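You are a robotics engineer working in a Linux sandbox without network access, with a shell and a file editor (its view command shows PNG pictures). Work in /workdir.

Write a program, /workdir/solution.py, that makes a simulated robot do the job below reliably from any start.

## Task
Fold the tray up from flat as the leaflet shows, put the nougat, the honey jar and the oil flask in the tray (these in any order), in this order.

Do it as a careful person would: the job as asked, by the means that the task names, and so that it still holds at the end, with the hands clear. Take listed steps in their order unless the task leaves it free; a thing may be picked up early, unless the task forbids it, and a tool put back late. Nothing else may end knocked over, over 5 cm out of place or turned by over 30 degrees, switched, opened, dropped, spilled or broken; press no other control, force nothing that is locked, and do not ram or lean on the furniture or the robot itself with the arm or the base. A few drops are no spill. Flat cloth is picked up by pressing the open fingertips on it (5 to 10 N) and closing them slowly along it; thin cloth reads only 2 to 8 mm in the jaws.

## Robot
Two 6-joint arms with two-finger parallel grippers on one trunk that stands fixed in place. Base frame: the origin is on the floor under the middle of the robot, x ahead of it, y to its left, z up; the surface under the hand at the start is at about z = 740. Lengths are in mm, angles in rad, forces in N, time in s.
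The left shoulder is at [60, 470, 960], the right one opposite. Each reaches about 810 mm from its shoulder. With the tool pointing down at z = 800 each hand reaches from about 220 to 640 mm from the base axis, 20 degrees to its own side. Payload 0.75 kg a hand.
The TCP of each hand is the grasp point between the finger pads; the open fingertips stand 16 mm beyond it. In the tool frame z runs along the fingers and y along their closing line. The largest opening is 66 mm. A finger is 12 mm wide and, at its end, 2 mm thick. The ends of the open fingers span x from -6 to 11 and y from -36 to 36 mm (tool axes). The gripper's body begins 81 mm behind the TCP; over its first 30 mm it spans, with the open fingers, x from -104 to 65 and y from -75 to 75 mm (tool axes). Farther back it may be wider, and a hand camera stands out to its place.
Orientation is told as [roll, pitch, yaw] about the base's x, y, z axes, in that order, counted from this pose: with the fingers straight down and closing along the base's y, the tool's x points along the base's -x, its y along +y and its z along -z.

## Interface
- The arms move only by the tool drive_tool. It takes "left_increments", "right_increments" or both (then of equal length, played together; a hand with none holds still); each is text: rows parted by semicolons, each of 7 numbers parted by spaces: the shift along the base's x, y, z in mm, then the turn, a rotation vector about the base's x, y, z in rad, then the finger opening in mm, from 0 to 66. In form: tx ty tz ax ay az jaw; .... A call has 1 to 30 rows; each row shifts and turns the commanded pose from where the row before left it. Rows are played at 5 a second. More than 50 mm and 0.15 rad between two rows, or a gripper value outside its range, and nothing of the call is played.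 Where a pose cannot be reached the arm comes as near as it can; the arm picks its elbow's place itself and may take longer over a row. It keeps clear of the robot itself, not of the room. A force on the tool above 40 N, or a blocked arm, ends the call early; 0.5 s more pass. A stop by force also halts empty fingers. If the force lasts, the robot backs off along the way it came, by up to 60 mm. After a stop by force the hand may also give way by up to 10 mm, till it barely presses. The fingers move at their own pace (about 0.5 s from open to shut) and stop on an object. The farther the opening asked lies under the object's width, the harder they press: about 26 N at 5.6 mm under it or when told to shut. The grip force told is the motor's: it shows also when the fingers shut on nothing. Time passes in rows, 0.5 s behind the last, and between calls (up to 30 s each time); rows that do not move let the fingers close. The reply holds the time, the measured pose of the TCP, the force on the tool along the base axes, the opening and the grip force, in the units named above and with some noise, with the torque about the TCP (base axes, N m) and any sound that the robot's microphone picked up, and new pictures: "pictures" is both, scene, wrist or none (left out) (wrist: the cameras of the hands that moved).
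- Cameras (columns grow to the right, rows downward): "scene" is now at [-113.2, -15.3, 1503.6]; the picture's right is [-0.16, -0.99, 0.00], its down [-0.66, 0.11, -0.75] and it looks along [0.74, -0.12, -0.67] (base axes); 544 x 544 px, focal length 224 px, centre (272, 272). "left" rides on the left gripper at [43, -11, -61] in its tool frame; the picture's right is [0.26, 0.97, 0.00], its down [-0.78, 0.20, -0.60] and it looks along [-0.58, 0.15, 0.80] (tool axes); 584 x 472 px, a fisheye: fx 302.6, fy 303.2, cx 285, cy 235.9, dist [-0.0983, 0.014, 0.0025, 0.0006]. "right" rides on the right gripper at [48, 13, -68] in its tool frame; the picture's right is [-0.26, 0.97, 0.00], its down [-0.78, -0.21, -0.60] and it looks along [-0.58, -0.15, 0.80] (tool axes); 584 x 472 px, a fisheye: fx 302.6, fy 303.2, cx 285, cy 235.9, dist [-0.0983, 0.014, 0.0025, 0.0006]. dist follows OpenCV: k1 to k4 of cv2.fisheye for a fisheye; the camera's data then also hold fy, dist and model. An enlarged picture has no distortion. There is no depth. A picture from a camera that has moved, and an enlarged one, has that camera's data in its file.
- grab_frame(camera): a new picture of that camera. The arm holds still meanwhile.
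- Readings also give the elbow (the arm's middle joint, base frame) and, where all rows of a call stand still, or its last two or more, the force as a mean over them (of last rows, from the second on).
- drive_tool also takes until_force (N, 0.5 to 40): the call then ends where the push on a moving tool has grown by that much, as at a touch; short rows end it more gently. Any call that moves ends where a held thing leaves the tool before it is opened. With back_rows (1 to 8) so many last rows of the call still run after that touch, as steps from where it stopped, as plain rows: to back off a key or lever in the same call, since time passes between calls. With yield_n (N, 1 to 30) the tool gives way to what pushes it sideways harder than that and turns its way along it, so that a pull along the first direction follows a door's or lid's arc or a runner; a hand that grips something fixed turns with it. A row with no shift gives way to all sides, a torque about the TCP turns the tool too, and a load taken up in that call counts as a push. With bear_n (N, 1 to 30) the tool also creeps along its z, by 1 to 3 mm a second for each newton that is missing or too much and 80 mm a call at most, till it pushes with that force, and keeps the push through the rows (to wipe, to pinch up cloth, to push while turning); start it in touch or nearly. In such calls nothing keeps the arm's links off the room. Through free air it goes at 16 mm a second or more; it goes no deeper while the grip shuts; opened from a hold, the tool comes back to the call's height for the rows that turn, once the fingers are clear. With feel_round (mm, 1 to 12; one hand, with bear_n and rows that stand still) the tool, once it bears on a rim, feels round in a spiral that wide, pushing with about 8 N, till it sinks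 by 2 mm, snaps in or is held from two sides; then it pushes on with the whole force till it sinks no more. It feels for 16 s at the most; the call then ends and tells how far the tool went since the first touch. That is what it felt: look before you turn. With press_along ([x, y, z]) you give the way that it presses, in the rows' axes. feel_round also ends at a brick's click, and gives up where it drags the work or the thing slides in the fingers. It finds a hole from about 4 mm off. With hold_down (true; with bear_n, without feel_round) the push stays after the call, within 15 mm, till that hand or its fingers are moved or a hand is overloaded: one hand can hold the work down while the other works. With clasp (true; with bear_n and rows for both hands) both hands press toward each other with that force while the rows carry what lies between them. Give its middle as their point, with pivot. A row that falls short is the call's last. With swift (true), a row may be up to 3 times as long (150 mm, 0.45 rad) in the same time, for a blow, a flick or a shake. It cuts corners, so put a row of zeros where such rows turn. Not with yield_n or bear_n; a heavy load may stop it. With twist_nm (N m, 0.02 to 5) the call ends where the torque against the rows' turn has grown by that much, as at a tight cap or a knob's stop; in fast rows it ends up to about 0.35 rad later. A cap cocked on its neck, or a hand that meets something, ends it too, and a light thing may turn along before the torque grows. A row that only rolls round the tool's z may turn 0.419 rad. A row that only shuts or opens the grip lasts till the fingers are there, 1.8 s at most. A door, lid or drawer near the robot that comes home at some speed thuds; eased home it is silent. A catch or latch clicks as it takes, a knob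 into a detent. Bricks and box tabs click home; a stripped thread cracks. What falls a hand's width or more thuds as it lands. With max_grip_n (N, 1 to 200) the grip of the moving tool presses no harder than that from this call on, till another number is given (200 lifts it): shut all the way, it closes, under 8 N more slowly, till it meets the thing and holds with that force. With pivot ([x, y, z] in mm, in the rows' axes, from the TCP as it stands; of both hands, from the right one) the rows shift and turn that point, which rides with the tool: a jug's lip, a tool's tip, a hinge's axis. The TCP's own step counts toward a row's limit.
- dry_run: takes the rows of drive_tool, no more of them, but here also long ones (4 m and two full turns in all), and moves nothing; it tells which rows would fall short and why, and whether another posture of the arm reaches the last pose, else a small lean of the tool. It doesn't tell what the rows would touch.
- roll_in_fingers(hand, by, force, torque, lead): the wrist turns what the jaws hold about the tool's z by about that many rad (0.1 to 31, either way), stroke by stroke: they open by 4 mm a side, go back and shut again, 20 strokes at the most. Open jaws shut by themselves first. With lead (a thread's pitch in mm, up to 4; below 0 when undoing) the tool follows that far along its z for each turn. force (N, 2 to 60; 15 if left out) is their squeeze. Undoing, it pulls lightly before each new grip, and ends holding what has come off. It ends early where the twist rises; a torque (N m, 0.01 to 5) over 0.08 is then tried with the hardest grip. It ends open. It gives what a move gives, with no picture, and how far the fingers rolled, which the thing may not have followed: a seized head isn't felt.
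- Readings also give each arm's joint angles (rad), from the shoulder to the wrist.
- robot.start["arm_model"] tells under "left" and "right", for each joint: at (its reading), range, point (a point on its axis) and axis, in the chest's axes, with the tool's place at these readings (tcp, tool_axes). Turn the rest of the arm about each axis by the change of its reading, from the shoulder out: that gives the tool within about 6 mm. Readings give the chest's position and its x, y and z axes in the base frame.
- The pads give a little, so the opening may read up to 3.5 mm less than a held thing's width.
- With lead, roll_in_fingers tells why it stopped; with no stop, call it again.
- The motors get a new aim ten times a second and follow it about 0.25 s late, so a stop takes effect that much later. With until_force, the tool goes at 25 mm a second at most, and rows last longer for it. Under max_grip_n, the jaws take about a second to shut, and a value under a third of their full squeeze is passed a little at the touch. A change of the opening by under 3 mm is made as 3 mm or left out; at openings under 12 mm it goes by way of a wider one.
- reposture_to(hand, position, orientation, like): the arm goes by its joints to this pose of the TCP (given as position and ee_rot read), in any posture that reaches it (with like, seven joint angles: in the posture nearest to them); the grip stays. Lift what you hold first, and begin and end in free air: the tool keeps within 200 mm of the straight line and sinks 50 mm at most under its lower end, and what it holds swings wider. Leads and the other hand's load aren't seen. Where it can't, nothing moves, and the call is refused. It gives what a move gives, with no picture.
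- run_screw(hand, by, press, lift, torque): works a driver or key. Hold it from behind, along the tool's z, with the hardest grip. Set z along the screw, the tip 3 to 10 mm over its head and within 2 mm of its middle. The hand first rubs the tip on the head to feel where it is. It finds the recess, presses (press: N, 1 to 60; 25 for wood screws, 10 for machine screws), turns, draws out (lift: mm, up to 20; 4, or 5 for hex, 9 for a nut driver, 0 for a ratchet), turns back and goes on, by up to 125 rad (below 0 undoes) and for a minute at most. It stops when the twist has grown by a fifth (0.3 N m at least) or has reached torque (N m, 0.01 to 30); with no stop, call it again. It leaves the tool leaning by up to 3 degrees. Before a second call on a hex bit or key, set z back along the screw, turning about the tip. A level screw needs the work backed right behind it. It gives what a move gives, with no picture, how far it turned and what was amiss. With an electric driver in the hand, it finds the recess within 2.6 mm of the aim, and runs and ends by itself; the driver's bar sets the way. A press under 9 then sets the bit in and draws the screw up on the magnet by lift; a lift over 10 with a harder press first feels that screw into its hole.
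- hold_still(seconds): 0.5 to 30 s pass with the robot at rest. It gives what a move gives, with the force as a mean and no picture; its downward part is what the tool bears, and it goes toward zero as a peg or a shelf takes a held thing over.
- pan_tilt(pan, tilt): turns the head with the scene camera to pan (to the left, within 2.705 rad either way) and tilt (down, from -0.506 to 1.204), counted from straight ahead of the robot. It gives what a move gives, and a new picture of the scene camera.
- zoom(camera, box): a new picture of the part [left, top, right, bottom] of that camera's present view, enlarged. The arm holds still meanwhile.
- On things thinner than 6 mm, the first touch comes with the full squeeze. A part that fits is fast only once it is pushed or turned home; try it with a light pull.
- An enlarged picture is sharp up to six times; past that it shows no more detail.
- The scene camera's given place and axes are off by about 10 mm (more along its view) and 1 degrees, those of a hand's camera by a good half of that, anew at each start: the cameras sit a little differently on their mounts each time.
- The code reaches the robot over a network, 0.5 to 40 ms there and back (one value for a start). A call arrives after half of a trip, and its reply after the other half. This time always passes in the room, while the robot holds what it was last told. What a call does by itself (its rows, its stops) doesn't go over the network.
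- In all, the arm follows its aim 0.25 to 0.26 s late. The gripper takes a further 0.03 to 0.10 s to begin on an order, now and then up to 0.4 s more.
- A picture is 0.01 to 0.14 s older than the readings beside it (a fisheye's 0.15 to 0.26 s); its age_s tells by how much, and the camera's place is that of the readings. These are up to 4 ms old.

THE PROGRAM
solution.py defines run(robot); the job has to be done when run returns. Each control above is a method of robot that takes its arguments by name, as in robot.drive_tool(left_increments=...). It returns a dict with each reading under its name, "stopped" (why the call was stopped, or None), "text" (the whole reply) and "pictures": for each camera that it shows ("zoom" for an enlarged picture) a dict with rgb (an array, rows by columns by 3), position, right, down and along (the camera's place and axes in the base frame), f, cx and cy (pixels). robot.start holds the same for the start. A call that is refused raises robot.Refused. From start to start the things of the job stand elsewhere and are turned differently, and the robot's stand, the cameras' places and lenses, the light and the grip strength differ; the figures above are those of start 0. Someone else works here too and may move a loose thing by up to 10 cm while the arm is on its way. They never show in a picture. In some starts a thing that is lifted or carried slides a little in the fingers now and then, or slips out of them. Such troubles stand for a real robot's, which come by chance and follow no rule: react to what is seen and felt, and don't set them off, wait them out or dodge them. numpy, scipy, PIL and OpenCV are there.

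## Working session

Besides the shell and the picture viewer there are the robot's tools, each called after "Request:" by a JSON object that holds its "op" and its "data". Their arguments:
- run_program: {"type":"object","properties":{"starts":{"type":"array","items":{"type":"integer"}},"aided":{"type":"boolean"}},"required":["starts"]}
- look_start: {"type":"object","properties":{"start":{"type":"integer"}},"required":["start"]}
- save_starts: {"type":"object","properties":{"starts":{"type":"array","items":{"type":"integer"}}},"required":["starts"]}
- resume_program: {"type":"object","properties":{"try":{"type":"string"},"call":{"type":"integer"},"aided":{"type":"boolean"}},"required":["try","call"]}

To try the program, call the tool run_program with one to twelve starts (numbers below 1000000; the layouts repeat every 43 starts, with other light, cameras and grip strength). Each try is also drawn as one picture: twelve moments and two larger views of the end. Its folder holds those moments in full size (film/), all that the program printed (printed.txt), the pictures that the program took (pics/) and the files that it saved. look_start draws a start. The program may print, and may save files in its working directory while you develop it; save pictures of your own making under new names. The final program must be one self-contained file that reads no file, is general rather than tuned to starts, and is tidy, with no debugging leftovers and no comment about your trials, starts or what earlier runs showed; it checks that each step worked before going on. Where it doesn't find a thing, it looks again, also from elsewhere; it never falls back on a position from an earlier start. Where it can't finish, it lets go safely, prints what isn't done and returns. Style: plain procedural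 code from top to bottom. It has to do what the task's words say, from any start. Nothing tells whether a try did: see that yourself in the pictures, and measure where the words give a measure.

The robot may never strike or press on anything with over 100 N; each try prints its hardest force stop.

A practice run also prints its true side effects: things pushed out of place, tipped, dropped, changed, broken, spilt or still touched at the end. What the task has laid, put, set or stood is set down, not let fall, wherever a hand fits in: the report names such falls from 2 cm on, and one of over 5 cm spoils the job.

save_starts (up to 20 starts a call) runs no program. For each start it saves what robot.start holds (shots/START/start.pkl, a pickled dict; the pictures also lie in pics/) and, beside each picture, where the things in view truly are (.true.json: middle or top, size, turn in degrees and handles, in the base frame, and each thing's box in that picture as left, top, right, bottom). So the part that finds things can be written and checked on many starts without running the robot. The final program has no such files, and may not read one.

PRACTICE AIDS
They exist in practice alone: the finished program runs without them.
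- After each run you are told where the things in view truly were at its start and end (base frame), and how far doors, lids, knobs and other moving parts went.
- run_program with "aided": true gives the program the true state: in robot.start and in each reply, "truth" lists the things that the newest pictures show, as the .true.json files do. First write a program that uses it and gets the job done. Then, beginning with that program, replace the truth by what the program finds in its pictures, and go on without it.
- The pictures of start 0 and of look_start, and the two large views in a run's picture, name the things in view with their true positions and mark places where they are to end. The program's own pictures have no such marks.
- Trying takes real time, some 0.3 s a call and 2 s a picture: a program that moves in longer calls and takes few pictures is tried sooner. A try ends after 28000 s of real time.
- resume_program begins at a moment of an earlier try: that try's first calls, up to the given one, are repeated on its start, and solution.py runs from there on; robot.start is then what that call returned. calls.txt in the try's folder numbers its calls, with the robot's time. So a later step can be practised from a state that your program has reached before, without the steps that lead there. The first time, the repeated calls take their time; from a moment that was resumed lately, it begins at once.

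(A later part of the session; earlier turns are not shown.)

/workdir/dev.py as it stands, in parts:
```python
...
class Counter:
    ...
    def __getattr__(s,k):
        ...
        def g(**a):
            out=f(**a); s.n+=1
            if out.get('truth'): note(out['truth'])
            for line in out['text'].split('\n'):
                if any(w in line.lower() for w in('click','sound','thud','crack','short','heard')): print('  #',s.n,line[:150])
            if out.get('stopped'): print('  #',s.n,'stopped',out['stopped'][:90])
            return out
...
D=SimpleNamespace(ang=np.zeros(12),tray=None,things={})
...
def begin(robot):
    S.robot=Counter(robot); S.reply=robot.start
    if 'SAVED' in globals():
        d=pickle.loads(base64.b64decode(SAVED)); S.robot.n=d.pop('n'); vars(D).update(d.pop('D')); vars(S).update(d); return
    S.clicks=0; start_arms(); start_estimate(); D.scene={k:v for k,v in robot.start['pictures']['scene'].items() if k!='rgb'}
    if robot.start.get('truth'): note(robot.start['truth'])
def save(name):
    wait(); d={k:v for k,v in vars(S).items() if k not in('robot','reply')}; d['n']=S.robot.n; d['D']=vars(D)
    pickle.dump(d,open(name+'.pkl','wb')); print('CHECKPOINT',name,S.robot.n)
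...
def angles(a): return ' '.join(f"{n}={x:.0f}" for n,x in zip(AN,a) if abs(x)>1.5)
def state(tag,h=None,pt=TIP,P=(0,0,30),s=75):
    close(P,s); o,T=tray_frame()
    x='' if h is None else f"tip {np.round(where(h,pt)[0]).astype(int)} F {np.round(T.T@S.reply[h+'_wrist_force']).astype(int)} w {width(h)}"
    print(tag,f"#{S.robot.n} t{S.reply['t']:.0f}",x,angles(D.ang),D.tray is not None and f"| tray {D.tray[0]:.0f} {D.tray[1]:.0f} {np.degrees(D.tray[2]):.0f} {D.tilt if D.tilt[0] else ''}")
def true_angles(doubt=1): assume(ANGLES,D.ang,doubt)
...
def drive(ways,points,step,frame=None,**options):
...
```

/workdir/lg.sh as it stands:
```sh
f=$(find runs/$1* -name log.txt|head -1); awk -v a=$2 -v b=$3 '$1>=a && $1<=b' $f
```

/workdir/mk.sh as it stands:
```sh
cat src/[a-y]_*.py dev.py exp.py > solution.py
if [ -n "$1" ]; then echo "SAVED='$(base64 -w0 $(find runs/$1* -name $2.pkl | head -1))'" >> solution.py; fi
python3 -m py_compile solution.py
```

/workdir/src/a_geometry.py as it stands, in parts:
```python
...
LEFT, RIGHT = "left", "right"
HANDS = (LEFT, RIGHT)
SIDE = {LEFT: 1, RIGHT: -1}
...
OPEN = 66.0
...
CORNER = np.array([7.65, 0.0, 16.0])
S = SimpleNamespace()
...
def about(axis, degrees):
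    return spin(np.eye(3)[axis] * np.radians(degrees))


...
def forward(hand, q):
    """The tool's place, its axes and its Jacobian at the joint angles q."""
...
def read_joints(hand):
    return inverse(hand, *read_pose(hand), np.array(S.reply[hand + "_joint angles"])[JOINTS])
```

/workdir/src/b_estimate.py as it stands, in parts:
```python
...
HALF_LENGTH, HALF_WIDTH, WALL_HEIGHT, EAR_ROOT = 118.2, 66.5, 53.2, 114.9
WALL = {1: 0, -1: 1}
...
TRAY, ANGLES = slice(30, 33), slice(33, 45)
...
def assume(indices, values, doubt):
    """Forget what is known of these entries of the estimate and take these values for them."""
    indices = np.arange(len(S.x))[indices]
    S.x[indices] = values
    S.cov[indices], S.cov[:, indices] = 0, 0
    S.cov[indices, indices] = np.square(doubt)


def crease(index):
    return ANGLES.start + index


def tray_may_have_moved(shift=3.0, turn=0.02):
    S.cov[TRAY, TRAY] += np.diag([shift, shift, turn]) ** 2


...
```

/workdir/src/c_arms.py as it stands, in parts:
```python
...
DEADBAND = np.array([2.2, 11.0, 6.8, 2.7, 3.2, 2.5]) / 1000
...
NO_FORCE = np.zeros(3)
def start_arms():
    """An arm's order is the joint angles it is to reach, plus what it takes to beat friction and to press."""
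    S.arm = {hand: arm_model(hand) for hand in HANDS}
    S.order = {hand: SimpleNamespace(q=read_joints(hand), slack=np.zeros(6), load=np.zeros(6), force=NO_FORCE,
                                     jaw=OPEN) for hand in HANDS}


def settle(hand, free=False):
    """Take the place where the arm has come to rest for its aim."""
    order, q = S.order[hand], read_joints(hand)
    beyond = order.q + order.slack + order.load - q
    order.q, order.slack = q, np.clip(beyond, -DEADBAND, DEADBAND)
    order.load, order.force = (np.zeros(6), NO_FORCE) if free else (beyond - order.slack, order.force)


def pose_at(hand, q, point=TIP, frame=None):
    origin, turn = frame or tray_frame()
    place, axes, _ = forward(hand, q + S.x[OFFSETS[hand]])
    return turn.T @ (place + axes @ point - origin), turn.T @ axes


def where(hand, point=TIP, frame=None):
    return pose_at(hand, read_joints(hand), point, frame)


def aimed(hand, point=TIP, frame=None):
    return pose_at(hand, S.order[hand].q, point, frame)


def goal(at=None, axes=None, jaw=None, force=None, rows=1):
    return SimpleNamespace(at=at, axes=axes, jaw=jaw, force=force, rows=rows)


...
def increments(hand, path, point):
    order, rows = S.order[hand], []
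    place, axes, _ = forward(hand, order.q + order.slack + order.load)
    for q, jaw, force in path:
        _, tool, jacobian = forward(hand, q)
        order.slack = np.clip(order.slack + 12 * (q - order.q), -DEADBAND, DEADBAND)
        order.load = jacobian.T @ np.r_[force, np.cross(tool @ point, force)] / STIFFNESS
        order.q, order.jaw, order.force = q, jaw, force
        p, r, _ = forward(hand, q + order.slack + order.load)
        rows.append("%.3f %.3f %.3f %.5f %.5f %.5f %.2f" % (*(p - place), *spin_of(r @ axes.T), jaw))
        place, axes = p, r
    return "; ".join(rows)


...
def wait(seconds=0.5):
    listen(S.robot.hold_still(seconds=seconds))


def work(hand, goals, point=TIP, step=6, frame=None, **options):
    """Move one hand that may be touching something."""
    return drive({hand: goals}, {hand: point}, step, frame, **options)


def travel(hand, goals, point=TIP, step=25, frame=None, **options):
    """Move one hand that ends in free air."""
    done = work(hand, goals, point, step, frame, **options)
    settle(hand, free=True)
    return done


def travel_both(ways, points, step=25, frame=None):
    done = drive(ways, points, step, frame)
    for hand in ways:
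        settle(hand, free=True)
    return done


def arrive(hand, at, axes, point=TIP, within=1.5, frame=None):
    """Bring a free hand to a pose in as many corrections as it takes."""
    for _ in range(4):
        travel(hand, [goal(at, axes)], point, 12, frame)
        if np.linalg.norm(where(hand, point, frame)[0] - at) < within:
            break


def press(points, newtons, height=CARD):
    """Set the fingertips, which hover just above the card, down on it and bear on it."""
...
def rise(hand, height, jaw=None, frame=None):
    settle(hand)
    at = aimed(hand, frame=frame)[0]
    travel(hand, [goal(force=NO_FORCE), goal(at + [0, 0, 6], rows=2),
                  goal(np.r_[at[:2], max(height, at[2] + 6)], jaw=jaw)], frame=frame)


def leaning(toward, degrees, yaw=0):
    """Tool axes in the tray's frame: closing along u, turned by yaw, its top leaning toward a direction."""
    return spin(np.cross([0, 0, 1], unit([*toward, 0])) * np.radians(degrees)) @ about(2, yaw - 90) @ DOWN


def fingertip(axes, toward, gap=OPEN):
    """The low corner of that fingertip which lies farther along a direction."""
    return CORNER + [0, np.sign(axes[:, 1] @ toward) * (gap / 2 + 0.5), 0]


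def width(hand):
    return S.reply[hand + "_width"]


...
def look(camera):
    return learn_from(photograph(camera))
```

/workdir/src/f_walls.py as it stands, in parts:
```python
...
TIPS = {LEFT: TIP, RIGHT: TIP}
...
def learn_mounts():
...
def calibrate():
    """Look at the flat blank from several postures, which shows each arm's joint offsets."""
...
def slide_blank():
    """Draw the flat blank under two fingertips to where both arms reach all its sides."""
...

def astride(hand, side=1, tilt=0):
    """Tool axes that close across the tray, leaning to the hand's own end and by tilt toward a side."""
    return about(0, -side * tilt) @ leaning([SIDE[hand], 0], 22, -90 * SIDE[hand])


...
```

Request:
{"op": "resume_program", "data": {"try": "037_start14", "call": 83, "aided": true}}

```text
start 14: the program ran to its end; ended at 112 s after 33 calls; force stops 0; side effects: wg tray is still touched; picture: runs/038_start14/film.png
truly, at the start (base frame, mm): tray middle [375.0, 17.0, 741.0], turned -72.0 degrees; nougat middle [591.0, 193.0, 756.0], turned -134.0 degrees; tray inside top [379.0, 18.0, 743.0], turned -72.0 degrees; honey jar middle [378.0, 412.0, 772.0], turned -175.0 degrees; oil flask middle [362.0, -396.0, 803.0], turned -42.0 degrees; tray front wall middle [287.0, -12.0, 741.0], turned to 0.0 degrees (shut 90.0, open 0.0); tray right front ear middle [333.0, -149.0, 741.0], turned to 0.0 degrees (shut 90.0, open 0.0); tray left wall top middle [321.0, 183.0, 741.0], turned to 0.0 degrees (shut 90.0, open 0.0); tray left inner wall middle [312.0, 211.0, 741.0], turned to 0.0 degrees (shut 90.0, open 0.0); tray left outer wall middle [330.0, 155.0, 741.0], turned to 0.0 degrees (shut 90.0, open 0.0); tray left front ear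 middle [243.0, 126.0, 741.0], turned to 0.0 degrees (shut 90.0, open 0.0); tray right outer wall middle [421.0, -121.0, 741.0], turned to 0.0 degrees (shut 90.0, open 0.0); tray right wall top middle [430.0, -149.0, 741.0], turned to 0.0 degrees (shut 90.0, open 0.0); tray left back ear middle [418.0, 183.0, 741.0], turned to 0.0 degrees (shut 90.0, open 0.0); tray right inner wall middle [439.0, -177.0, 741.0], turned to 0.0 degrees (shut 90.0, open 0.0); tray right back ear middle [508.0, -92.0, 741.0], turned to 0.0 degrees (shut 90.0, open 0.0)
truly, at the end (base frame, mm): tray middle [385.0, -1.0, 741.0], turned -87.0 degrees; nougat middle [591.0, 193.0, 756.0], turned -134.0 degrees; tray inside top [389.0, 0.0, 743.0], turned -87.0 degrees; honey jar middle [378.0, 412.0, 772.0], turned -175.0 degrees; oil flask middle [362.0, -396.0, 803.0], turned -42.0 degrees; tray right outer wall middle [392.0, -145.0, 742.0], turned to 0.0 degrees (shut 90.0, open 0.0); tray front wall middle [292.0, -5.0, 744.0], turned to 6.0 degrees (shut 90.0, open 0.0); tray back wall middle [478.0, 4.0, 742.0], turned to 0.0 degrees (shut 90.0, open 0.0); tray right wall top middle [394.0, -175.0, 742.0], turned to 0.1 degrees (shut 90.0, open 0.0); tray right front ear middle [301.0, -150.0, 744.0], turned to 0.0 degrees (shut 90.0, open 0.0); tray right back ear middle [484.0, -140.0, 742.0], turned to 0.0 degrees (shut 90.0, open 0.0); tray left outer wall middle [378.0, 144.0, 742.0], turned to 0.0 degrees (shut 90.0, open 0.0); tray right inner wall middle [396.0, -205.0, 742.0], turned to -0.0 degrees (shut 90.0, open 0.0); tray left front ear middle [286.0, 139.0, 744.0], turned to 0.0 degrees (shut 90.0, open 0.0); tray left wall top middle [376.0, 174.0, 742.0], turned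 to 0.2 degrees (shut 90.0, open 0.0); tray left back ear middle [469.0, 148.0, 742.0], turned to 0.0 degrees (shut 90.0, open 0.0)
truly, parts that move: tray front wall turns from 90 (shut) to 0 (open) degrees: 0 at the start, 0 to 24.8 on the way, 6 at the end; tray right front ear turns from 90 (shut) to 0 (open) degrees: 0 at the start, 0 to 0 on the way, 0 at the end; tray left wall top turns from 90 (shut) to 0 (open) degrees: 0 at the start, 0 to 0.2 on the way, 0.2 at the end; tray left inner wall turns from 90 (shut) to 0 (open) degrees: 0 at the start, 0 to 0 on the way, -0 at the end; tray left outer wall turns from 90 (shut) to 0 (open) degrees: 0 at the start, 0 to 0 on the way, 0 at the end; tray left front ear turns from 90 (shut) to 0 (open) degrees: 0 at the start, 0 to 0 on the way, 0 at the end; tray right outer wall turns from 90 (shut) to 0 (open) degrees: 0 at the start, 0 to 0 on the way, 0 at the end; tray right wall top turns from 90 (shut) to 0 (open) degrees: 0 at the start, 0 to 0.1 on the way, 0.1 at the end
6 12.4 60.1 11.6 [-74.2  57.6   2.8] [-4.8  7.  20.8] (0, 741.0) [387.    1.    1.6]
9 15.7 57.9 16.6 [-74.2  59.8   2.7] [-5.3  6.6 20.2] (0, 741.0) [387.    1.    1.6]
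12 18.3 53.7 15.6 [-73.6  63.9   2.6] [-6.5  5.4 21.9] (0, 741.0) [387.    1.    1.6]
15 20.2 50.6 14.5 [-73.3  67.2   2.7] [-4.5  7.5 19. ] (0, 741.0) [387.    1.    1.6]
18 23.1 50.4 14.2 [-73.4  67.3   2.7] [-3.8  6.2 18.8] (0, 741.0) [387.    1.    1.6]
21 24.8 50.4 14.7 [-73.3  67.4   3. ] [-4.7  8.9 20.7] (0, 741.0) [387.    1.    1.6]
24 24.8 49.9 13.3 [-72.9  68.1   3.4] [-7.1 10.5 19.7] (0, 741.0) [387.    1.    1.6]
  # 98 stopped stopped in row 2 (right hand): the held thing left the tool; the commanded pose is now the
27 6.0 44.9 0.1 [-73.   69.7   3.8] [-0.8  0.1  2.2] (0, 741.0) [387.    1.    1.6]
[-78.4 110.6  20.2]
[np.float64(-78.41875161399335), np.float64(112.76586573812278), np.float64(23.674248149055853)]
42 #102 t106 tip [-81 103  25] F [ 6 -2 -6] w 40.0 N=6 | tray 388 1 93 
48 #104 t107 tip [-83  90  31] F [ 5 -3 -4] w 40.0 N=6 | tray 388 1 93 
55 #106 t108 tip [-84  81  35] F [ 4 -5 -4] w 40.0 N=6 | tray 385 0 93 
65 #108 t109 tip [-83  74  41] F [ 5 -5 -3] w 40.0 N=6 | tray 385 -1 93 
80 #110 t110 tip [-84  62  45] F [-6  4  2] w 40.0 N=6 | tray 385 -1 93 
100 #112 t111 tip [-85  48  43] F [-3  5  2] w 40.0 N=6 | tray 385 -1 93 
115 #114 t112 tip [-84  40  39] F [-4  4  1] w 40.0 N=6 | tray 385 -1 93 
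128 #116 t112 tip [-84  33  33] F [-3  4  1] w 40.0 N=6 | tray 385 -1 93
```

```bash
cd /workdir; python3 - <<'EOF'
s=open('src/c_arms.py').read()
s=s.replace("""slack=np.zeros(6), load=np.zeros(6), force=NO_FORCE,
                                     jaw=OPEN)""","""slack=np.zeros(6), load=np.zeros(6), extra=np.zeros(6),
                                     force=NO_FORCE, jaw=OPEN)""")
s=s.replace("""    beyond = order.q + order.slack + order.load - q
    order.q, order.slack = q, np.clip(beyond, -DEADBAND, DEADBAND)
""","""    beyond = order.q + order.slack + order.load + order.extra - q
    order.q, order.slack, order.extra = q, np.clip(beyond, -DEADBAND, DEADBAND), np.zeros(6)
""")
s=s.replace("""def pose_at(""",'''def insist(hand):
    """Keep up the push with which the arm has come to rest, so that its next move makes good what it fell short."""
    order, q = S.order[hand], read_joints(hand)
    order.q, order.extra = q, order.extra + order.q - q


def pose_at(''',1)
s=s.replace("forward(hand, order.q + order.slack + order.load)","forward(hand, order.q + order.slack + order.load + order.extra)")
s=s.replace("""        order.q, order.jaw, order.force = q, jaw, force
        p, r, _ = forward(hand, q + order.slack + order.load)""","""        order.q, order.jaw, order.force = q, jaw, force
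        order.extra = order.extra * (1 if np.linalg.norm(force) > 0.01 else 0.5)
        p, r, _ = forward(hand, q + order.slack + order.load + order.extra)""")
open('src/c_arms.py','w').write(s)

s=open('src/f_walls.py').read()
i=s.index('def astride(')
s=s[:i]+'''def astride(hand, side=1, tilt=0, lean=22):
    """Tool axes that close across the tray, leaning to the hand's own end and by tilt toward a side."""
    return about(0, -side * tilt) @ leaning([SIDE[hand], 0], lean, -90 * SIDE[hand])


def hold_down(hand, u, v, axes, newtons=20):
    travel(hand, [goal([u, v, max(40, aimed(hand)[0][2])], axes, 0), goal([u, v, 12])], CORNER)
    press({hand: CORNER}, newtons)
    settle(hand)
    return aimed(hand, CORNER)[0]


def grip_force(hand):
    return S.reply[hand + "_gripper_force"]


def inner_tip(hand, side):
    return fingertip(astride(hand), [0, -side, 0], width(hand))


def nip(hand, side, tilt):
    """Bear on the base with the inner fingertip and, with that one at rest, close the outer one on the wall's edge."""
    inner = inner_tip(hand, side)
    press({hand: inner}, 18)
    settle(hand)
    at = aimed(hand, inner)[0]
    gap = HALF_WIDTH + WALL_HEIGHT - side * at[1] - 1
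    work(hand, [goal(at - [0, side * (width(hand) - gap + 2) / 2, 0], jaw=gap - 3.5, rows=3), goal(rows=3)], inner,
         max_grip_n=13)
    work(hand, [goal(axes=astride(hand, side, 1), rows=2), goal(jaw=gap - 8, rows=4),
                goal(axes=astride(hand, side, tilt), rows=3)], inner_tip(hand, side))
    state(f'nip {hand} g{grip_force(hand):.0f} gap{gap:.1f}',hand,inner_tip(hand, side))
    return grip_force(hand) > 3


def ease_off(*hands):
    """Stop pressing before the jaws open, or they would drag the card along."""
    for hand in hands:
        settle(hand)
    drive({hand: [goal(force=[0, 0, -2], rows=2), goal(jaw=width(hand) + 4, force=NO_FORCE, rows=2)] for hand in hands},
          TIPS, 6)


def loosen_wall(side):
    """Bend a long wall up from flat, far enough for it to stay clear of the table.

    Each hand stands astride the wall, nips it between its edge and the base, and rocks it up. A nip on the flat edge
    lasts for a few degrees only, so the hands take turns until both have a finger well below the edge.
    """
    axes = {LEFT: astride(LEFT, side, 3), RIGHT: astride(RIGHT, side, 2)}
    inner = {hand: fingertip(axes[hand], [0, -side, 0]) for hand in HANDS}
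    at = {hand: np.array([75 * SIDE[hand], 57 * side, 0]) for hand in HANDS}
    travel_both({hand: [goal(at[hand] + [0, 0, 90], axes[hand], OPEN), goal(at[hand] + [0, 0, 35])]
                 for hand in HANDS}, inner)
    for hand in HANDS:
        look(hand)
    for hand in HANDS:
        arrive(hand, at[hand] + [0, 0, 9], axes[hand], inner[hand], 2)
    if not (nip(LEFT, side, -4) and nip(RIGHT, side, 1)):
        return False
    ease_off(LEFT)
    work(RIGHT, [goal(axes=astride(RIGHT, side, -3), rows=2)], inner_tip(RIGHT, side))
    travel(LEFT, [goal(at[LEFT] + [0, 0, 8], jaw=OPEN, rows=2), goal(axes=astride(LEFT, side, 1.5))], inner[LEFT])
    if not nip(LEFT, side, 1):
        return False
    for tilt in (8, 16, 24):
        for hand in HANDS:
            settle(hand)
        drive({hand: [goal(axes=astride(hand, side, 1 - tilt - 4 * (hand == RIGHT)), jaw=46, force=[0, -2 * side, -18], rows=3)]
               for hand in HANDS}, {hand: inner_tip(hand, side) for hand in HANDS}, 6)
        state(f'rock {tilt} g{grip_force(L):.0f} {grip_force(R):.0f} w{width(L)}',R,inner_tip(R, side))
    wait(3)
    held = min(grip_force(hand) for hand in HANDS) > 3
    drive({hand: [goal(axes=astride(hand, side, -6), rows=4)] for hand in HANDS},
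          {hand: inner_tip(hand, side) for hand in HANDS}, 6)
    ease_off(*HANDS)
    for hand in HANDS:
        rise(hand, 50, OPEN)
    tray_may_have_moved()
    assume([crease(WALL[side])], 18, 5)
    state('loose')
    return held


def behind_edge(angle, radius, depth=10):
    """Where a fingertip holds a flap at this angle, with depth of it below the edge: outward and up from the crease."""
    turn, slope = np.radians(angle), np.radians(max(angle, 85))
    edge = radius * np.array([np.cos(turn), np.sin(turn)]) + 1.5 * np.array([np.sin(turn), 1 - np.cos(turn)])
    return edge - depth * np.array([np.cos(slope), np.sin(slope)])


def raise_wall(side, top=128):
    """Hook a loosened long wall with the right hand's outer finger and bend it well past upright, so that it stays."""
    axes = astride(RIGHT, lean=28)
    outer = fingertip(axes, [0, side, 0], 52)
    travel(RIGHT, [goal([-75, 126 * side, 50], axes, 52)], outer)
    spot = hold_down(LEFT, 20, -20 * side, astride(LEFT, lean=30))
    look(RIGHT)
    print('est',angles(S.x[ANGLES]))
    travel(RIGHT, [goal([-30, 126 * side, 40]), goal([-30, 126 * side, 12])], outer)
    arrive(RIGHT, [-30, 124 * side, 7], axes, outer, 2)

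    def on_arc(angle, newtons):
        reach, up = behind_edge(angle, WALL_HEIGHT)
        slope = np.radians(max(angle, 70))
        return goal([-30, side * (HALF_WIDTH + reach), up],
                    force=newtons * np.array([0, -side * np.sin(slope), np.cos(slope)]))

    work(RIGHT, [on_arc(17, 3), on_arc(20, 5)], outer)
    for angle in (35, 50, 70, 90, 110, top - 6, top, top):
        drive({RIGHT: [on_arc(angle, 6)], LEFT: [goal(spot, force=[0, 2 * side, -20])]}, {RIGHT: outer, LEFT: CORNER}, 6)
        state(f'{angle} {where(L,CORNER)[0]-spot} {where(R,outer)[0]-on_arc(angle,0).at}',RIGHT,outer)
        insist(RIGHT)
    wait(6)
    drive({RIGHT: [on_arc(angle, 0) for angle in np.linspace(top, 60, 8)], LEFT: [goal(force=[0, 0, -20])]},
          {RIGHT: outer, LEFT: CORNER}, 12)
    rise(RIGHT, 90)
    rise(LEFT, 90)
    state('back',RIGHT,outer)
'''
open('src/f_walls.py','w').write(s)
s=open('dev.py').read()
s=s.replace("vars(S).update(d); return","vars(S).update(d); [vars(o).setdefault('extra',np.zeros(6)) for o in S.order.values()]; return")
open('dev.py','w').write(s)
EOF
cat > exp.py <<'EOF'
def run(robot):
    begin(robot)
    for side in(1,-1):
        if not loosen_wall(side): return
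        raise_wall(side); true_angles(); tray_may_have_moved()
    save('walls')
EOF
sh mk.sh 033_start14 cal
```

```text
(no output)
```

Request:
{"op": "resume_program", "data": {"try": "033_start14", "call": 59, "aided": true}}

```text
start 14: the program ran to its end; ended at 166 s after 87 calls; force stops 0; side effects: wg tray is still touched; picture: runs/039_start14/film.png
truly, at the start (base frame, mm): tray middle [375.0, 17.0, 741.0], turned -72.0 degrees; nougat middle [591.0, 193.0, 756.0], turned -134.0 degrees; tray inside top [379.0, 18.0, 743.0], turned -72.0 degrees; honey jar middle [378.0, 412.0, 772.0], turned -175.0 degrees; oil flask middle [362.0, -396.0, 803.0], turned -42.0 degrees; tray front wall middle [287.0, -12.0, 741.0], turned to 0.0 degrees (shut 90.0, open 0.0); tray right front ear middle [333.0, -149.0, 741.0], turned to 0.0 degrees (shut 90.0, open 0.0); tray left wall top middle [321.0, 183.0, 741.0], turned to 0.0 degrees (shut 90.0, open 0.0); tray left inner wall middle [312.0, 211.0, 741.0], turned to 0.0 degrees (shut 90.0, open 0.0); tray left outer wall middle [330.0, 155.0, 741.0], turned to 0.0 degrees (shut 90.0, open 0.0); tray left front ear middle [243.0, 126.0, 741.0], turned to 0.0 degrees (shut 90.0, open 0.0); tray right outer wall middle [421.0, -121.0, 741.0], turned to 0.0 degrees (shut 90.0, open 0.0); tray right wall top middle [430.0, -149.0, 741.0], turned to 0.0 degrees (shut 90.0, open 0.0); tray left back ear middle [418.0, 183.0, 741.0], turned to 0.0 degrees (shut 90.0, open 0.0); tray right inner wall middle [439.0, -177.0, 741.0], turned to 0.0 degrees (shut 90.0, open 0.0); tray right back ear middle [508.0, -92.0, 741.0], turned to 0.0 degrees (shut 90.0, open 0.0)
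truly, at the end (base frame, mm): tray middle [382.0, 2.0, 742.0], turned -86.0 degrees; nougat middle [591.0, 193.0, 756.0], turned -134.0 degrees; tray inside top [386.0, 3.0, 743.0], turned -86.0 degrees; honey jar middle [378.0, 412.0, 772.0], turned -175.0 degrees; oil flask middle [362.0, -396.0, 803.0], turned -42.0 degrees; tray left back ear middle [464.0, 153.0, 742.0], turned to 0.0 degrees (shut 90.0, open 0.0); tray right back ear middle [484.0, -136.0, 742.0], turned to 0.0 degrees (shut 90.0, open 0.0); tray back wall middle [475.0, 9.0, 742.0], turned to 1.0 degrees (shut 90.0, open 0.0); tray left outer wall middle [373.0, 147.0, 742.0], turned to 0.0 degrees (shut 90.0, open 0.0); tray right outer wall middle [392.0, -142.0, 742.0], turned to 0.0 degrees (shut 90.0, open 0.0); tray left wall top middle [371.0, 177.0, 742.0], turned to 0.2 degrees (shut 90.0, open 0.0); tray right wall top middle [394.0, -172.0, 742.0], turned to 0.1 degrees (shut 90.0, open 0.0); tray left inner wall middle [369.0, 206.0, 742.0], turned to -0.0 degrees (shut 90.0, open 0.0); tray right inner wall middle [396.0, -201.0, 742.0], turned to -0.0 degrees (shut 90.0, open 0.0); tray left front ear middle [301.0, 142.0, 766.0], turned to 0.0 degrees (shut 90.0, open 0.0); tray right front ear middle [320.0, -147.0, 766.0], turned to 0.0 degrees (shut 90.0, open 0.0)
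truly, parts that move: tray front wall turns from 90 (shut) to 0 (open) degrees: 0 at the start, 0 to 131.6 on the way, 76.9 at the end; tray right front ear turns from 90 (shut) to 0 (open) degrees: 0 at the start, 0 to 0 on the way, 0 at the end; tray left wall top turns from 90 (shut) to 0 (open) degrees: 0 at the start, 0 to 0.2 on the way, 0.2 at the end; tray left inner wall turns from 90 (shut) to 0 (open) degrees: 0 at the start, 0 to 0 on the way, -0 at the end; tray left outer wall turns from 90 (shut) to 0 (open) degrees: 0 at the start, 0 to 0 on the way, 0 at the end; tray left front ear turns from 90 (shut) to 0 (open) degrees: 0 at the start, 0 to 0 on the way, 0 at the end; tray right outer wall turns from 90 (shut) to 0 (open) degrees: 0 at the start, 0 to 0 on the way, 0 at the end; tray right wall top turns from 90 (shut) to 0 (open) degrees: 0 at the start, 0 to 0.1 on the way, 0.1 at the end
nip left g12 gap61.7 #71 t76 tip [77 62  3] F [ 4  4 20] w 59.5 N=7 | tray 384 0 93 
nip right g13 gap63.0 #76 t87 tip [-74  56   2] F [-6  4 23] w 64.0 N=8 | tray 385 0 93 
nip left g13 gap61.0 #84 t101 tip [76 60  3] F [ 6  5 23] w 60.2 N=13 | tray 385 0 93 
rock 8 g14 10 w55.6 #86 t103 tip [-74  65   3] F [-4  4 22] w 54.3 N=22 | tray 385 0 93 
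rock 16 g12 10 w49.5 #88 t105 tip [-74  70   3] F [-4  5 19] w 49.3 N=30 | tray 385 0 93 
rock 24 g5 10 w48.5 #90 t106 tip [-74  69   4] F [-2  3 20] w 49.1 N=38 | tray 385 0 93 
loose #96 t116  N=18 | tray 385 0 93 
est N=18
35 [ 1.1 -1.5 -0. ] [-0.4  2.9 -3.8] #109 t128 tip [-30 113  17] F [-1  6 -4] w 53.4 N=30 | tray 386 0 93 
50 [ 1.1 -1.4 -0. ] [-0.4  2.8 -1.8] #111 t130 tip [-30 104  29] F [-2  7 -6] w 53.3 N=47 | tray 386 0 93 
70 [ 1.1 -1.4  0.1] [-0.  -4.8  2.6] #113 t131 tip [-30  80  44] F [-4  8 -2] w 52.8 N=77 | tray 386 0 93 
90 [ 1.1 -1.4  0.1] [-0.  -0.9  2.4] #115 t132 tip [-30  67  47] F [-5  9  0] w 52.9 N=92 | tray 386 0 93 
110 [ 1.1 -1.4  0.1] [-0.  -3.5  1.1] #117 t134 tip [-30  50  44] F [-4  8  6] w 52.6 N=114 | tray 386 0 93 
122 [ 1.1 -1.4  0.1] [ 0.  -0.5  1.4] #119 t134 tip [-30  44  40] F [-2  6  7] w 52.5 N=122 | tray 386 0 93 
128 [ 1.1 -1.4  0.1] [-0.3  0.4 -0.5] #121 t135 tip [-30  42  36] F [-3  5  7] w 52.4 N=128 | tray 386 0 93 
128 [ 1.1 -1.4  0.1] [-0.2 -1.1 -1.6] #123 t136 tip [-30  40  35] F [-2  6  5] w 52.6 N=131 | tray 386 0 93 
back #128 t148 tip [-28  94  87] F [ 1  0 -3] w 52.0 N=77 | tray 385 0 93 
nip left g0 gap59.9 #146 t166 tip [ 81 -61   3] F [-7 -7  9] w 52.1 N=77 | tray 382 2 94
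```

```bash
cd /workdir; sh lg.sh 039 129 146 | cut -c1-120;  sh lg.sh 039 66 71 | cut -c1-120; sh lg.sh 036 94 110 | grep ' l ' | cut -c1-120
```

```text
129 loosen_wall l n7 aim 75 -57 35 err -1.0 -2.6 7.6 rot -0.6 0.7 0.3 F 0 0 0 | -0 -1 2 jaw 66 66.0 0 
129 loosen_wall r n10 aim -75 -57 35 err 2.3 0.5 3.2 rot -0.0 -0.6 -0.4 F 0 0 0 | 1 0 3 jaw 66 66.0 0 
134 loosen_wall l n3 aim 75 -57 9 err -0.3 1.5 -1.8 rot 0.1 -0.1 0.1 F 0 0 0 | 1 1 2 jaw 66 66.0 0 
135 loosen_wall l n1 aim 75 -57 9 err -0.0 1.2 -2.2 rot 0.1 -0.1 -0.0 F 0 0 0 | -1 -0 -3 jaw 66 66.0 0 
136 loosen_wall l n1 aim 75 -57 9 err 0.3 0.9 -2.0 rot -0.0 -0.1 -0.2 F 0 0 0 | -4 -5 -3 jaw 66 66.0 0 
137 loosen_wall l n1 aim 75 -57 9 err 0.7 0.2 -1.5 rot -0.1 0.0 -0.2 F 0 0 0 | -0 -0 -4 jaw 66 66.0 0 
138 loosen_wall r n3 aim -75 -57 9 err 2.5 0.4 -0.9 rot 0.2 -0.3 0.1 F 0 0 0 | -6 7 3 jaw 66 66.0 0 
139 loosen_wall r n1 aim -75 -57 9 err 0.8 1.0 -4.5 rot 0.0 0.0 0.1 F 0 0 0 | 5 -7 -2 jaw 66 66.0 0 
140 loosen_wall r n1 aim -75 -57 9 err 0.0 1.1 -4.8 rot 0.0 0.1 -0.0 F 0 0 0 | 5 -8 -3 jaw 66 66.0 0 
141 loosen_wall r n1 aim -75 -57 9 err -1.7 -0.4 -0.5 rot 0.4 0.1 0.0 F 0 0 0 | 0 -0 -4 jaw 66 66.0 0 
142 nip l n3 aim 76 -57 2 err 0.9 -1.9 1.1 rot -0.2 0.1 -0.2 F 0 0 -7 | -0 0 5 jaw 66 66.0 0 
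143 nip l n2 aim 77 -59 3 err 0.3 -0.1 -0.6 rot -0.4 0.0 -0.1 F 0 0 -18 | -5 -5 16 jaw 66 66.0 0 
144 nip l n6 aim 77 -55 3 err 1.8 -0.7 0.3 rot -0.2 0.0 0.3 F 0 0 -18 | -7 -8 8 jaw 56 57.6 3 
145 nip l n9 aim 77 -59 2 err 3.9 1.0 0.2 rot 0.9 -0.4 0.2 F 0 0 -18 | -7 -7 9 jaw 52 52.1 0 
66 loosen_wall r n3 aim -75 57 9 err -0.5 0.8 -1.1 rot 0.2 -0.1 -0.2 F 0 0 0 | -3 3 4 jaw 66 66.0 0 
67 nip l n3 aim 75 57 2 err -0.5 -0.3 1.8 rot -0.0 0.1 -0.1 F 0 0 -7 | 8 2 21 jaw 66 66.0 0 
68 nip l n2 aim 75 57 4 err 2.2 0.1 -1.0 rot 0.8 0.2 2.0 F 0 0 -18 | 2 -2 26 jaw 66 65.9 0 
69 nip l n6 aim 77 54 3 err -0.6 5.2 -0.2 rot 0.2 -0.2 -0.4 F 0 0 -18 | 6 5 23 jaw 58 60.1 4 
70 nip l n9 aim 77 57 3 err -0.3 5.2 -0.2 rot 0.2 -0.2 0.5 F 0 0 -18 | 4 4 20 jaw 54 59.5 12 
94 rise l n7 aim 10 -1 90 err -2.8 -0.2 -6.8 rot -0.0 -0.5 -0.1 F 0 0 0 | -1 -0 -4 jaw 0 0.0 0 
95 raise_wall l n8 aim 75 -56 35 err -3.1 -1.2 12.4 rot -0.7 1.3 0.7 F 0 0 0 | -2 -1 3 jaw 66 65.8 0 
100 raise_wall l n4 aim 75 -56 9 err -0.4 3.5 -1.9 rot 0.4 0.2 -0.2 F 0 0 0 | -0 -1 3 jaw 66 65.7 0 
101 raise_wall l n1 aim 75 -56 9 err 1.5 2.4 -3.3 rot 0.4 -0.2 -0.2 F 0 0 0 | 5 6 2 jaw 66 65.8 0 
102 raise_wall l n1 aim 75 -56 9 err 0.5 -0.1 -0.8 rot 0.2 -0.2 0.0 F 0 0 0 | 3 5 -1 jaw 66 65.8 0 
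106 nip l n3 aim 76 -57 2 err -0.2 -1.7 1.0 rot -0.4 0.1 -0.0 F 0 0 -7 | 3 2 15 jaw 66 64.7 0 
107 nip l n2 aim 75 -58 3 err 0.3 -0.1 -0.3 rot -0.2 -0.1 -0.2 F 0 0 -18 | 1 4 25 jaw 66 64.7 0 
108 nip l n6 aim 76 -55 3 err 0.1 -3.1 0.2 rot -0.7 0.2 0.0 F 0 0 -18 | -6 -9 13 jaw 57 59.0 4 
109 nip l n9 aim 76 -58 2 err 1.9 -1.5 -0.2 rot 0.3 -0.0 0.6 F 0 0 -18 | -3 -5 16 jaw 52 52.1 0 
```

```bash
cd /workdir; python3 - <<'EOF'
s=open('dev.py').read()
s=s.replace("out=f(**a); s.n+=1\n","out=f(**a); s.n+=1\n            pickle.dump((s.n,k,a,{x:y for x,y in out.items() if x not in('pictures','truth')}),open('calls.pkl','ab'))\n")
open('dev.py','w').write(s)
EOF
cat > exp.py <<'EOF'
def run(robot):
    begin(robot)
    assume(TRAY,D.tray+[5,-5,.02],[15,15,.03])
    learn_mounts(); slide_blank(); state('slid'); calibrate(); print(S.x[TRAY]-D.tray); save('cal')
    for side in(1,-1):
        if not loosen_wall(side): return
        raise_wall(side); true_angles(); tray_may_have_moved()
    save('walls')
EOF
sed -i "s/^        state(f'{angle} {where(L,CORNER)/        if angle in(90,top): state(f'{angle} {where(L,CORNER)/" src/f_walls.py
sh mk.sh
```

```text
(no output)
```

Request:
{"op": "run_program", "data": {"starts": [6,28], "aided": true}}

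```text
start 6: the program ran to its end; ended at 170 s after 142 calls; force stops 0; side effects: wg tray is still touched; picture: runs/040_start6/film.png
truly, at the start (base frame, mm): tray middle [332.0, -6.0, 741.0], turned -112.0 degrees; nougat middle [577.0, 190.0, 756.0], turned -21.0 degrees; tray inside top [336.0, -7.0, 743.0], turned -112.0 degrees; honey jar middle [469.0, 453.0, 772.0], turned -178.0 degrees; oil flask middle [419.0, -311.0, 803.0], turned -144.0 degrees; tray right back ear middle [365.0, -174.0, 741.0], turned to 0.0 degrees (shut 90.0, open 0.0); tray right outer wall middle [279.0, -141.0, 741.0], turned to 0.0 degrees (shut 90.0, open 0.0); tray back wall middle [419.0, -40.0, 741.0], turned to 0.0 degrees (shut 90.0, open 0.0); tray right wall top middle [268.0, -169.0, 741.0], turned to 0.0 degrees (shut 90.0, open 0.0); tray right inner wall middle [257.0, -196.0, 741.0], turned to 0.0 degrees (shut 90.0, open 0.0); tray left front ear middle [300.0, 162.0, 741.0], turned to 0.0 degrees (shut 90.0, open 0.0); tray left outer wall middle [386.0, 129.0, 741.0], turned to 0.0 degrees (shut 90.0, open 0.0); tray left wall top middle [397.0, 157.0, 741.0], turned to 0.0 degrees (shut 90.0, open 0.0); tray right front ear middle [194.0, -107.0, 741.0], turned to 0.0 degrees (shut 90.0, open 0.0); tray left inner wall middle [407.0, 184.0, 741.0], turned to 0.0 degrees (shut 90.0, open 0.0); tray front wall middle [246.0, 28.0, 741.0], turned to 0.0 degrees (shut 90.0, open 0.0)
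truly, at the end (base frame, mm): tray middle [387.0, 5.0, 742.0], turned -92.0 degrees; nougat middle [577.0, 190.0, 756.0], turned -21.0 degrees; tray inside top [391.0, 5.0, 743.0], turned -92.0 degrees; honey jar middle [469.0, 453.0, 772.0], turned -178.0 degrees; oil flask middle [419.0, -311.0, 803.0], turned -144.0 degrees; tray left back ear middle [483.0, 147.0, 742.0], turned to 0.0 degrees (shut 90.0, open 0.0); tray right back ear middle [475.0, -142.0, 742.0], turned to 0.0 degrees (shut 90.0, open 0.0); tray back wall middle [481.0, 3.0, 742.0], turned to 1.1 degrees (shut 90.0, open 0.0); tray left outer wall middle [391.0, 150.0, 742.0], turned to 0.0 degrees (shut 90.0, open 0.0); tray right outer wall middle [383.0, -140.0, 742.0], turned to 0.0 degrees (shut 90.0, open 0.0); tray left wall top middle [392.0, 180.0, 742.0], turned to 0.1 degrees (shut 90.0, open 0.0); tray right wall top middle [382.0, -169.0, 742.0], turned to 0.3 degrees (shut 90.0, open 0.0); tray left inner wall middle [393.0, 210.0, 742.0], turned to -0.0 degrees (shut 90.0, open 0.0); tray right inner wall middle [382.0, -199.0, 742.0], turned to -0.0 degrees (shut 90.0, open 0.0); tray left front ear middle [319.0, 152.0, 766.0], turned to 0.0 degrees (shut 90.0, open 0.0); tray right front ear middle [311.0, -137.0, 766.0], turned to 0.0 degrees (shut 90.0, open 0.0)
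truly, parts that move: tray right back ear turns from 90 (shut) to 0 (open) degrees: 0 at the start, 0 to 0 on the way, 0 at the end; tray right outer wall turns from 90 (shut) to 0 (open) degrees: 0 at the start, 0 to 0 on the way, 0 at the end; tray back wall turns from 90 (shut) to 0 (open) degrees: 0 at the start, 0 to 1.1 on the way, 1.1 at the end; tray right wall top turns from 90 (shut) to 0 (open) degrees: 0 at the start, 0 to 0.3 on the way, 0.3 at the end; tray right inner wall turns from 90 (shut) to 0 (open) degrees: 0 at the start, 0 to 0 on the way, -0 at the end; tray left front ear turns from 90 (shut) to 0 (open) degrees: 0 at the start, 0 to 0 on the way, 0 at the end; tray left outer wall turns from 90 (shut) to 0 (open) degrees: 0 at the start, 0 to 0 on the way, 0 at the end; tray left wall top turns from 90 (shut) to 0 (open) degrees: 0 at the start, 0 to 0.1 on the way, 0.1 at the end
slid #33 t33   | tray 388 4 87 
[-1.3  2.3  0. ]
CHECKPOINT cal 64
nip left g11 gap61.1 #77 t82 tip [74 59  2] F [ 7  8 26] w 59.6 N=8 | tray 387 4 87 
nip right g12 gap62.5 #82 t93 tip [-76  57   3] F [-9  5 28] w 62.4 N=8 | tray 387 4 87 
nip left g11 gap62.5 #90 t108 tip [76 57  2] F [ 5  3 23] w 60.4 N=13 | tray 387 4 87 
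rock 8 g11 11 w58.4 #92 t110 tip [-76  58   3] F [-2  4 20] w 59.6 N=22 | tray 387 4 87 
rock 16 g9 11 w50.8 #94 t112 tip [-76  59   3] F [-3  5 22] w 58.4 N=31 | tray 387 4 87 
rock 24 g10 9 w48.4 #96 t113 tip [-77  62   3] F [-6  6 26] w 54.4 N=39 | tray 387 4 87 
loose #102 t123  N=19 | tray 387 5 87 
est N=19
90 [-0.   0.4  0. ] [-0.2 -0.   1.4] #116 t137 tip [-30  68  46] F [-4  8  0] w 52.0 N=90 | tray 389 4 87 
128 [-0.   0.3  0. ] [-0.2 -2.1  0.6] #120 t140 tip [-30  39  37] F [-3  6  6] w 51.6 N=129 | tray 389 4 87 
128 [-0.   0.3  0. ] [-0.3 -2.2  0.3] #122 t141 tip [-30  39  37] F [4 0 2] w 51.6 N=129 | tray 389 4 87 
back #127 t153 tip [-29  94  85] F [ 0 -1 -4] w 51.2 N=76 | tray 389 3 87 
nip left g0 gap60.1 #142 t170 tip [ 79 -62   2] F [-5 -7 10] w 51.2 N=76 | tray 387 5 88

start 28: the program ran to its end; ended at 226 s after 174 calls; force stops 0; side effects: none; picture: runs/040_start28/film.png
truly, at the start (base frame, mm): tray middle [329.0, 79.0, 741.0], turned -91.0 degrees; nougat middle [564.0, 247.0, 756.0], turned 10.0 degrees; tray inside top [333.0, 79.0, 743.0], turned -91.0 degrees; honey jar middle [412.0, 411.0, 772.0], turned 133.0 degrees; oil flask middle [317.0, -404.0, 803.0], turned 87.0 degrees; tray right outer wall middle [327.0, -66.0, 741.0], turned to 0.0 degrees (shut 90.0, open 0.0); tray right wall top middle [327.0, -96.0, 741.0], turned to 0.0 degrees (shut 90.0, open 0.0); tray left outer wall middle [330.0, 224.0, 741.0], turned to 0.0 degrees (shut 90.0, open 0.0); tray right inner wall middle [326.0, -125.0, 741.0], turned to 0.0 degrees (shut 90.0, open 0.0); tray left wall top middle [330.0, 254.0, 741.0], turned to 0.0 degrees (shut 90.0, open 0.0); tray left back ear middle [422.0, 222.0, 741.0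], turned to 0.0 degrees (shut 90.0, open 0.0); tray right back ear middle [419.0, -66.0, 741.0], turned to 0.0 degrees (shut 90.0, open 0.0); tray left inner wall middle [331.0, 283.0, 741.0], turned to 0.0 degrees (shut 90.0, open 0.0); tray right front ear middle [235.0, -65.0, 741.0], turned to 0.0 degrees (shut 90.0, open 0.0); tray left front ear middle [238.0, 224.0, 741.0], turned to 0.0 degrees (shut 90.0, open 0.0); tray back wall middle [422.0, 78.0, 741.0], turned to 0.0 degrees (shut 90.0, open 0.0)
truly, at the end (base frame, mm): tray middle [362.0, 8.0, 741.0], turned -93.0 degrees; nougat middle [564.0, 247.0, 756.0], turned 10.0 degrees; tray inside top [366.0, 8.0, 743.0], turned -93.0 degrees; honey jar middle [412.0, 411.0, 772.0], turned 133.0 degrees; oil flask middle [317.0, -404.0, 803.0], turned 87.0 degrees; tray back wall middle [454.0, 4.0, 748.0], turned to 15.2 degrees (shut 90.0, open 0.0); tray front wall middle [289.0, 12.0, 767.0], turned to 75.2 degrees (shut 90.0, open 0.0); tray right back ear middle [446.0, -140.0, 748.0], turned to 0.0 degrees (shut 90.0, open 0.0); tray left front ear middle [296.0, 156.0, 766.0], turned to 0.0 degrees (shut 90.0, open 0.0); tray left outer wall middle [369.0, 153.0, 742.0], turned to 0.1 degrees (shut 90.0, open 0.0); tray right outer wall middle [355.0, -136.0, 742.0], turned to 0.1 degrees (shut 90.0, open 0.0); tray left back ear middle [460.0, 148.0, 748.0], turned to 0.0 degrees (shut 90.0, open 0.0); tray left wall top middle [370.0, 183.0, 742.0], turned to 0.2 degrees (shut 90.0, open 0.0); tray right wall top middle [354.0, -166.0, 742.0], turned to 0.1 degrees (shut 90.0, open 0.0); tray right front ear middle [283.0, -133.0, 766.0], turned to 0.0 degrees (shut 90.0, open 0.0); tray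 left inner wall middle [372.0, 212.0, 742.0], turned to -0.0 degrees (shut 90.0, open 0.0)
truly, parts that move: tray right outer wall turns from 90 (shut) to 0 (open) degrees: 0 at the start, 0 to 0.4 on the way, 0.1 at the end; tray right wall top turns from 90 (shut) to 0 (open) degrees: 0 at the start, 0 to 0.2 on the way, 0.1 at the end; tray left outer wall turns from 90 (shut) to 0 (open) degrees: 0 at the start, 0 to 0.4 on the way, 0.1 at the end; tray right inner wall turns from 90 (shut) to 0 (open) degrees: 0 at the start, 0 to 0 on the way, -0 at the end; tray left wall top turns from 90 (shut) to 0 (open) degrees: 0 at the start, 0 to 0.2 on the way, 0.2 at the end; tray left back ear turns from 90 (shut) to 0 (open) degrees: 0 at the start, 0 to 0 on the way, 0 at the end; tray right back ear turns from 90 (shut) to 0 (open) degrees: 0 at the start, 0 to 0 on the way, 0 at the end; tray left inner wall turns from 90 (shut) to 0 (open) degrees: 0 at the start, 0 to 0 on the way, -0 at the end
slid #18 t22   | tray 382 6 88 
[ 4.1 -2.2  0. ]
CHECKPOINT cal 49
nip left g12 gap64.5 #61 t69 tip [73 56  2] F [ 4  5 20] w 62.5 N=8 | tray 381 6 89 
nip right g12 gap62.2 #66 t80 tip [-77  57   2] F [-6  3 25] w 61.0 N=9 | tray 381 5 88 
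nip left g12 gap62.7 #74 t94 tip [74 56  2] F [ 4  5 20] w 61.0 N=13 | tray 381 5 88 
rock 8 g10 13 w58.5 #76 t96 tip [-77  60   2] F [-5  6 23] w 57.4 N=23 | tray 381 5 88 
rock 16 g12 12 w56.6 #78 t97 tip [-78  68   3] F [-2  5 22] w 49.2 N=31 | tray 381 5 88 
rock 24 g11 10 w55.5 #80 t99 tip [-78  68   3] F [-3  3 21] w 48.8 N=40 | tray 381 5 88 
loose #86 t108  N=19 | tray 380 5 88 
est N=18
90 [ 1.5 -1.8 -0. ] [-0.4 -0.9  1.8] #100 t124 tip [-30  67  46] F [-4 10  0] w 51.8 N=91 | tray 381 4 89 
128 [ 1.5 -1.8 -0.1] [-0.3 -2.6  0.6] #104 t127 tip [-30  38  37] F [-2  5  6] w 51.4 N=130 | tray 381 4 89 
128 [ 1.5 -1.8 -0.1] [-1.9 -1.5 -1.2] #106 t127 tip [-32  40  35] F [ 5 -3  1] w 51.4 N=131 | tray 381 4 89 
back #111 t140 tip [-27  91  85] F [ 1 -1 -4] w 51.1 N=76 | tray 381 4 89 
nip left g12 gap63.8 #123 t158 tip [ 77 -56   3] F [-6 -8 13] w 60.7 N=76 F=7 | tray 381 5 89 
nip right g12 gap62.0 #128 t169 tip [-73 -57   3] F [ 5 -5 13] w 61.4 N=76 F=8 | tray 380 5 89 
nip left g13 gap61.7 #136 t179 tip [ 76 -58   3] F [-6 -8 14] w 57.4 N=76 F=11 | tray 379 5 89 
rock 8 g9 8 w55.9 #138 t180 tip [-75 -64   4] F [ 4 -6 10] w 49.6 N=76 F=19 | tray 377 5 89 
rock 16 g12 6 w54.8 #140 t182 tip [-75 -64   4] F [ 4 -4 14] w 48.8 N=76 F=26 | tray 376 5 89 
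rock 24 g12 4 w49.2 #142 t184 tip [-75 -62   5] F [ 5 -6 13] w 48.1 N=76 F=33 | tray 374 5 89 
loose #148 t194  N=75 F=13 | tray 371 5 90 
est N=76 F=14
90 [ 4.1 -3.3 -0.1] [-1.   1.8 -1.1] #162 t209 tip [-31 -66  44] F [ 7 -6 -3] w 51.1 N=75 F=15 | tray 363 7 87 
128 [ 4.2 -3.3 -0.1] [-0.8 -0.  -0.1] #166 t212 tip [-31 -41  36] F [ 5 -5 -4] w 51.1 N=75 F=15 | tray 363 7 87 
128 [ 4.2 -3.3 -0.1] [-0.4 -0.5  1.1] #168 t212 tip [-30 -42  38] F [-4  4  0] w 51.1 N=75 F=15 | tray 363 7 87 
back #173 t225 tip [-29 -96  83] F [ 1 -1 -3] w 51.1 N=75 F=15 | tray 362 8 87 
CHECKPOINT walls 174
```

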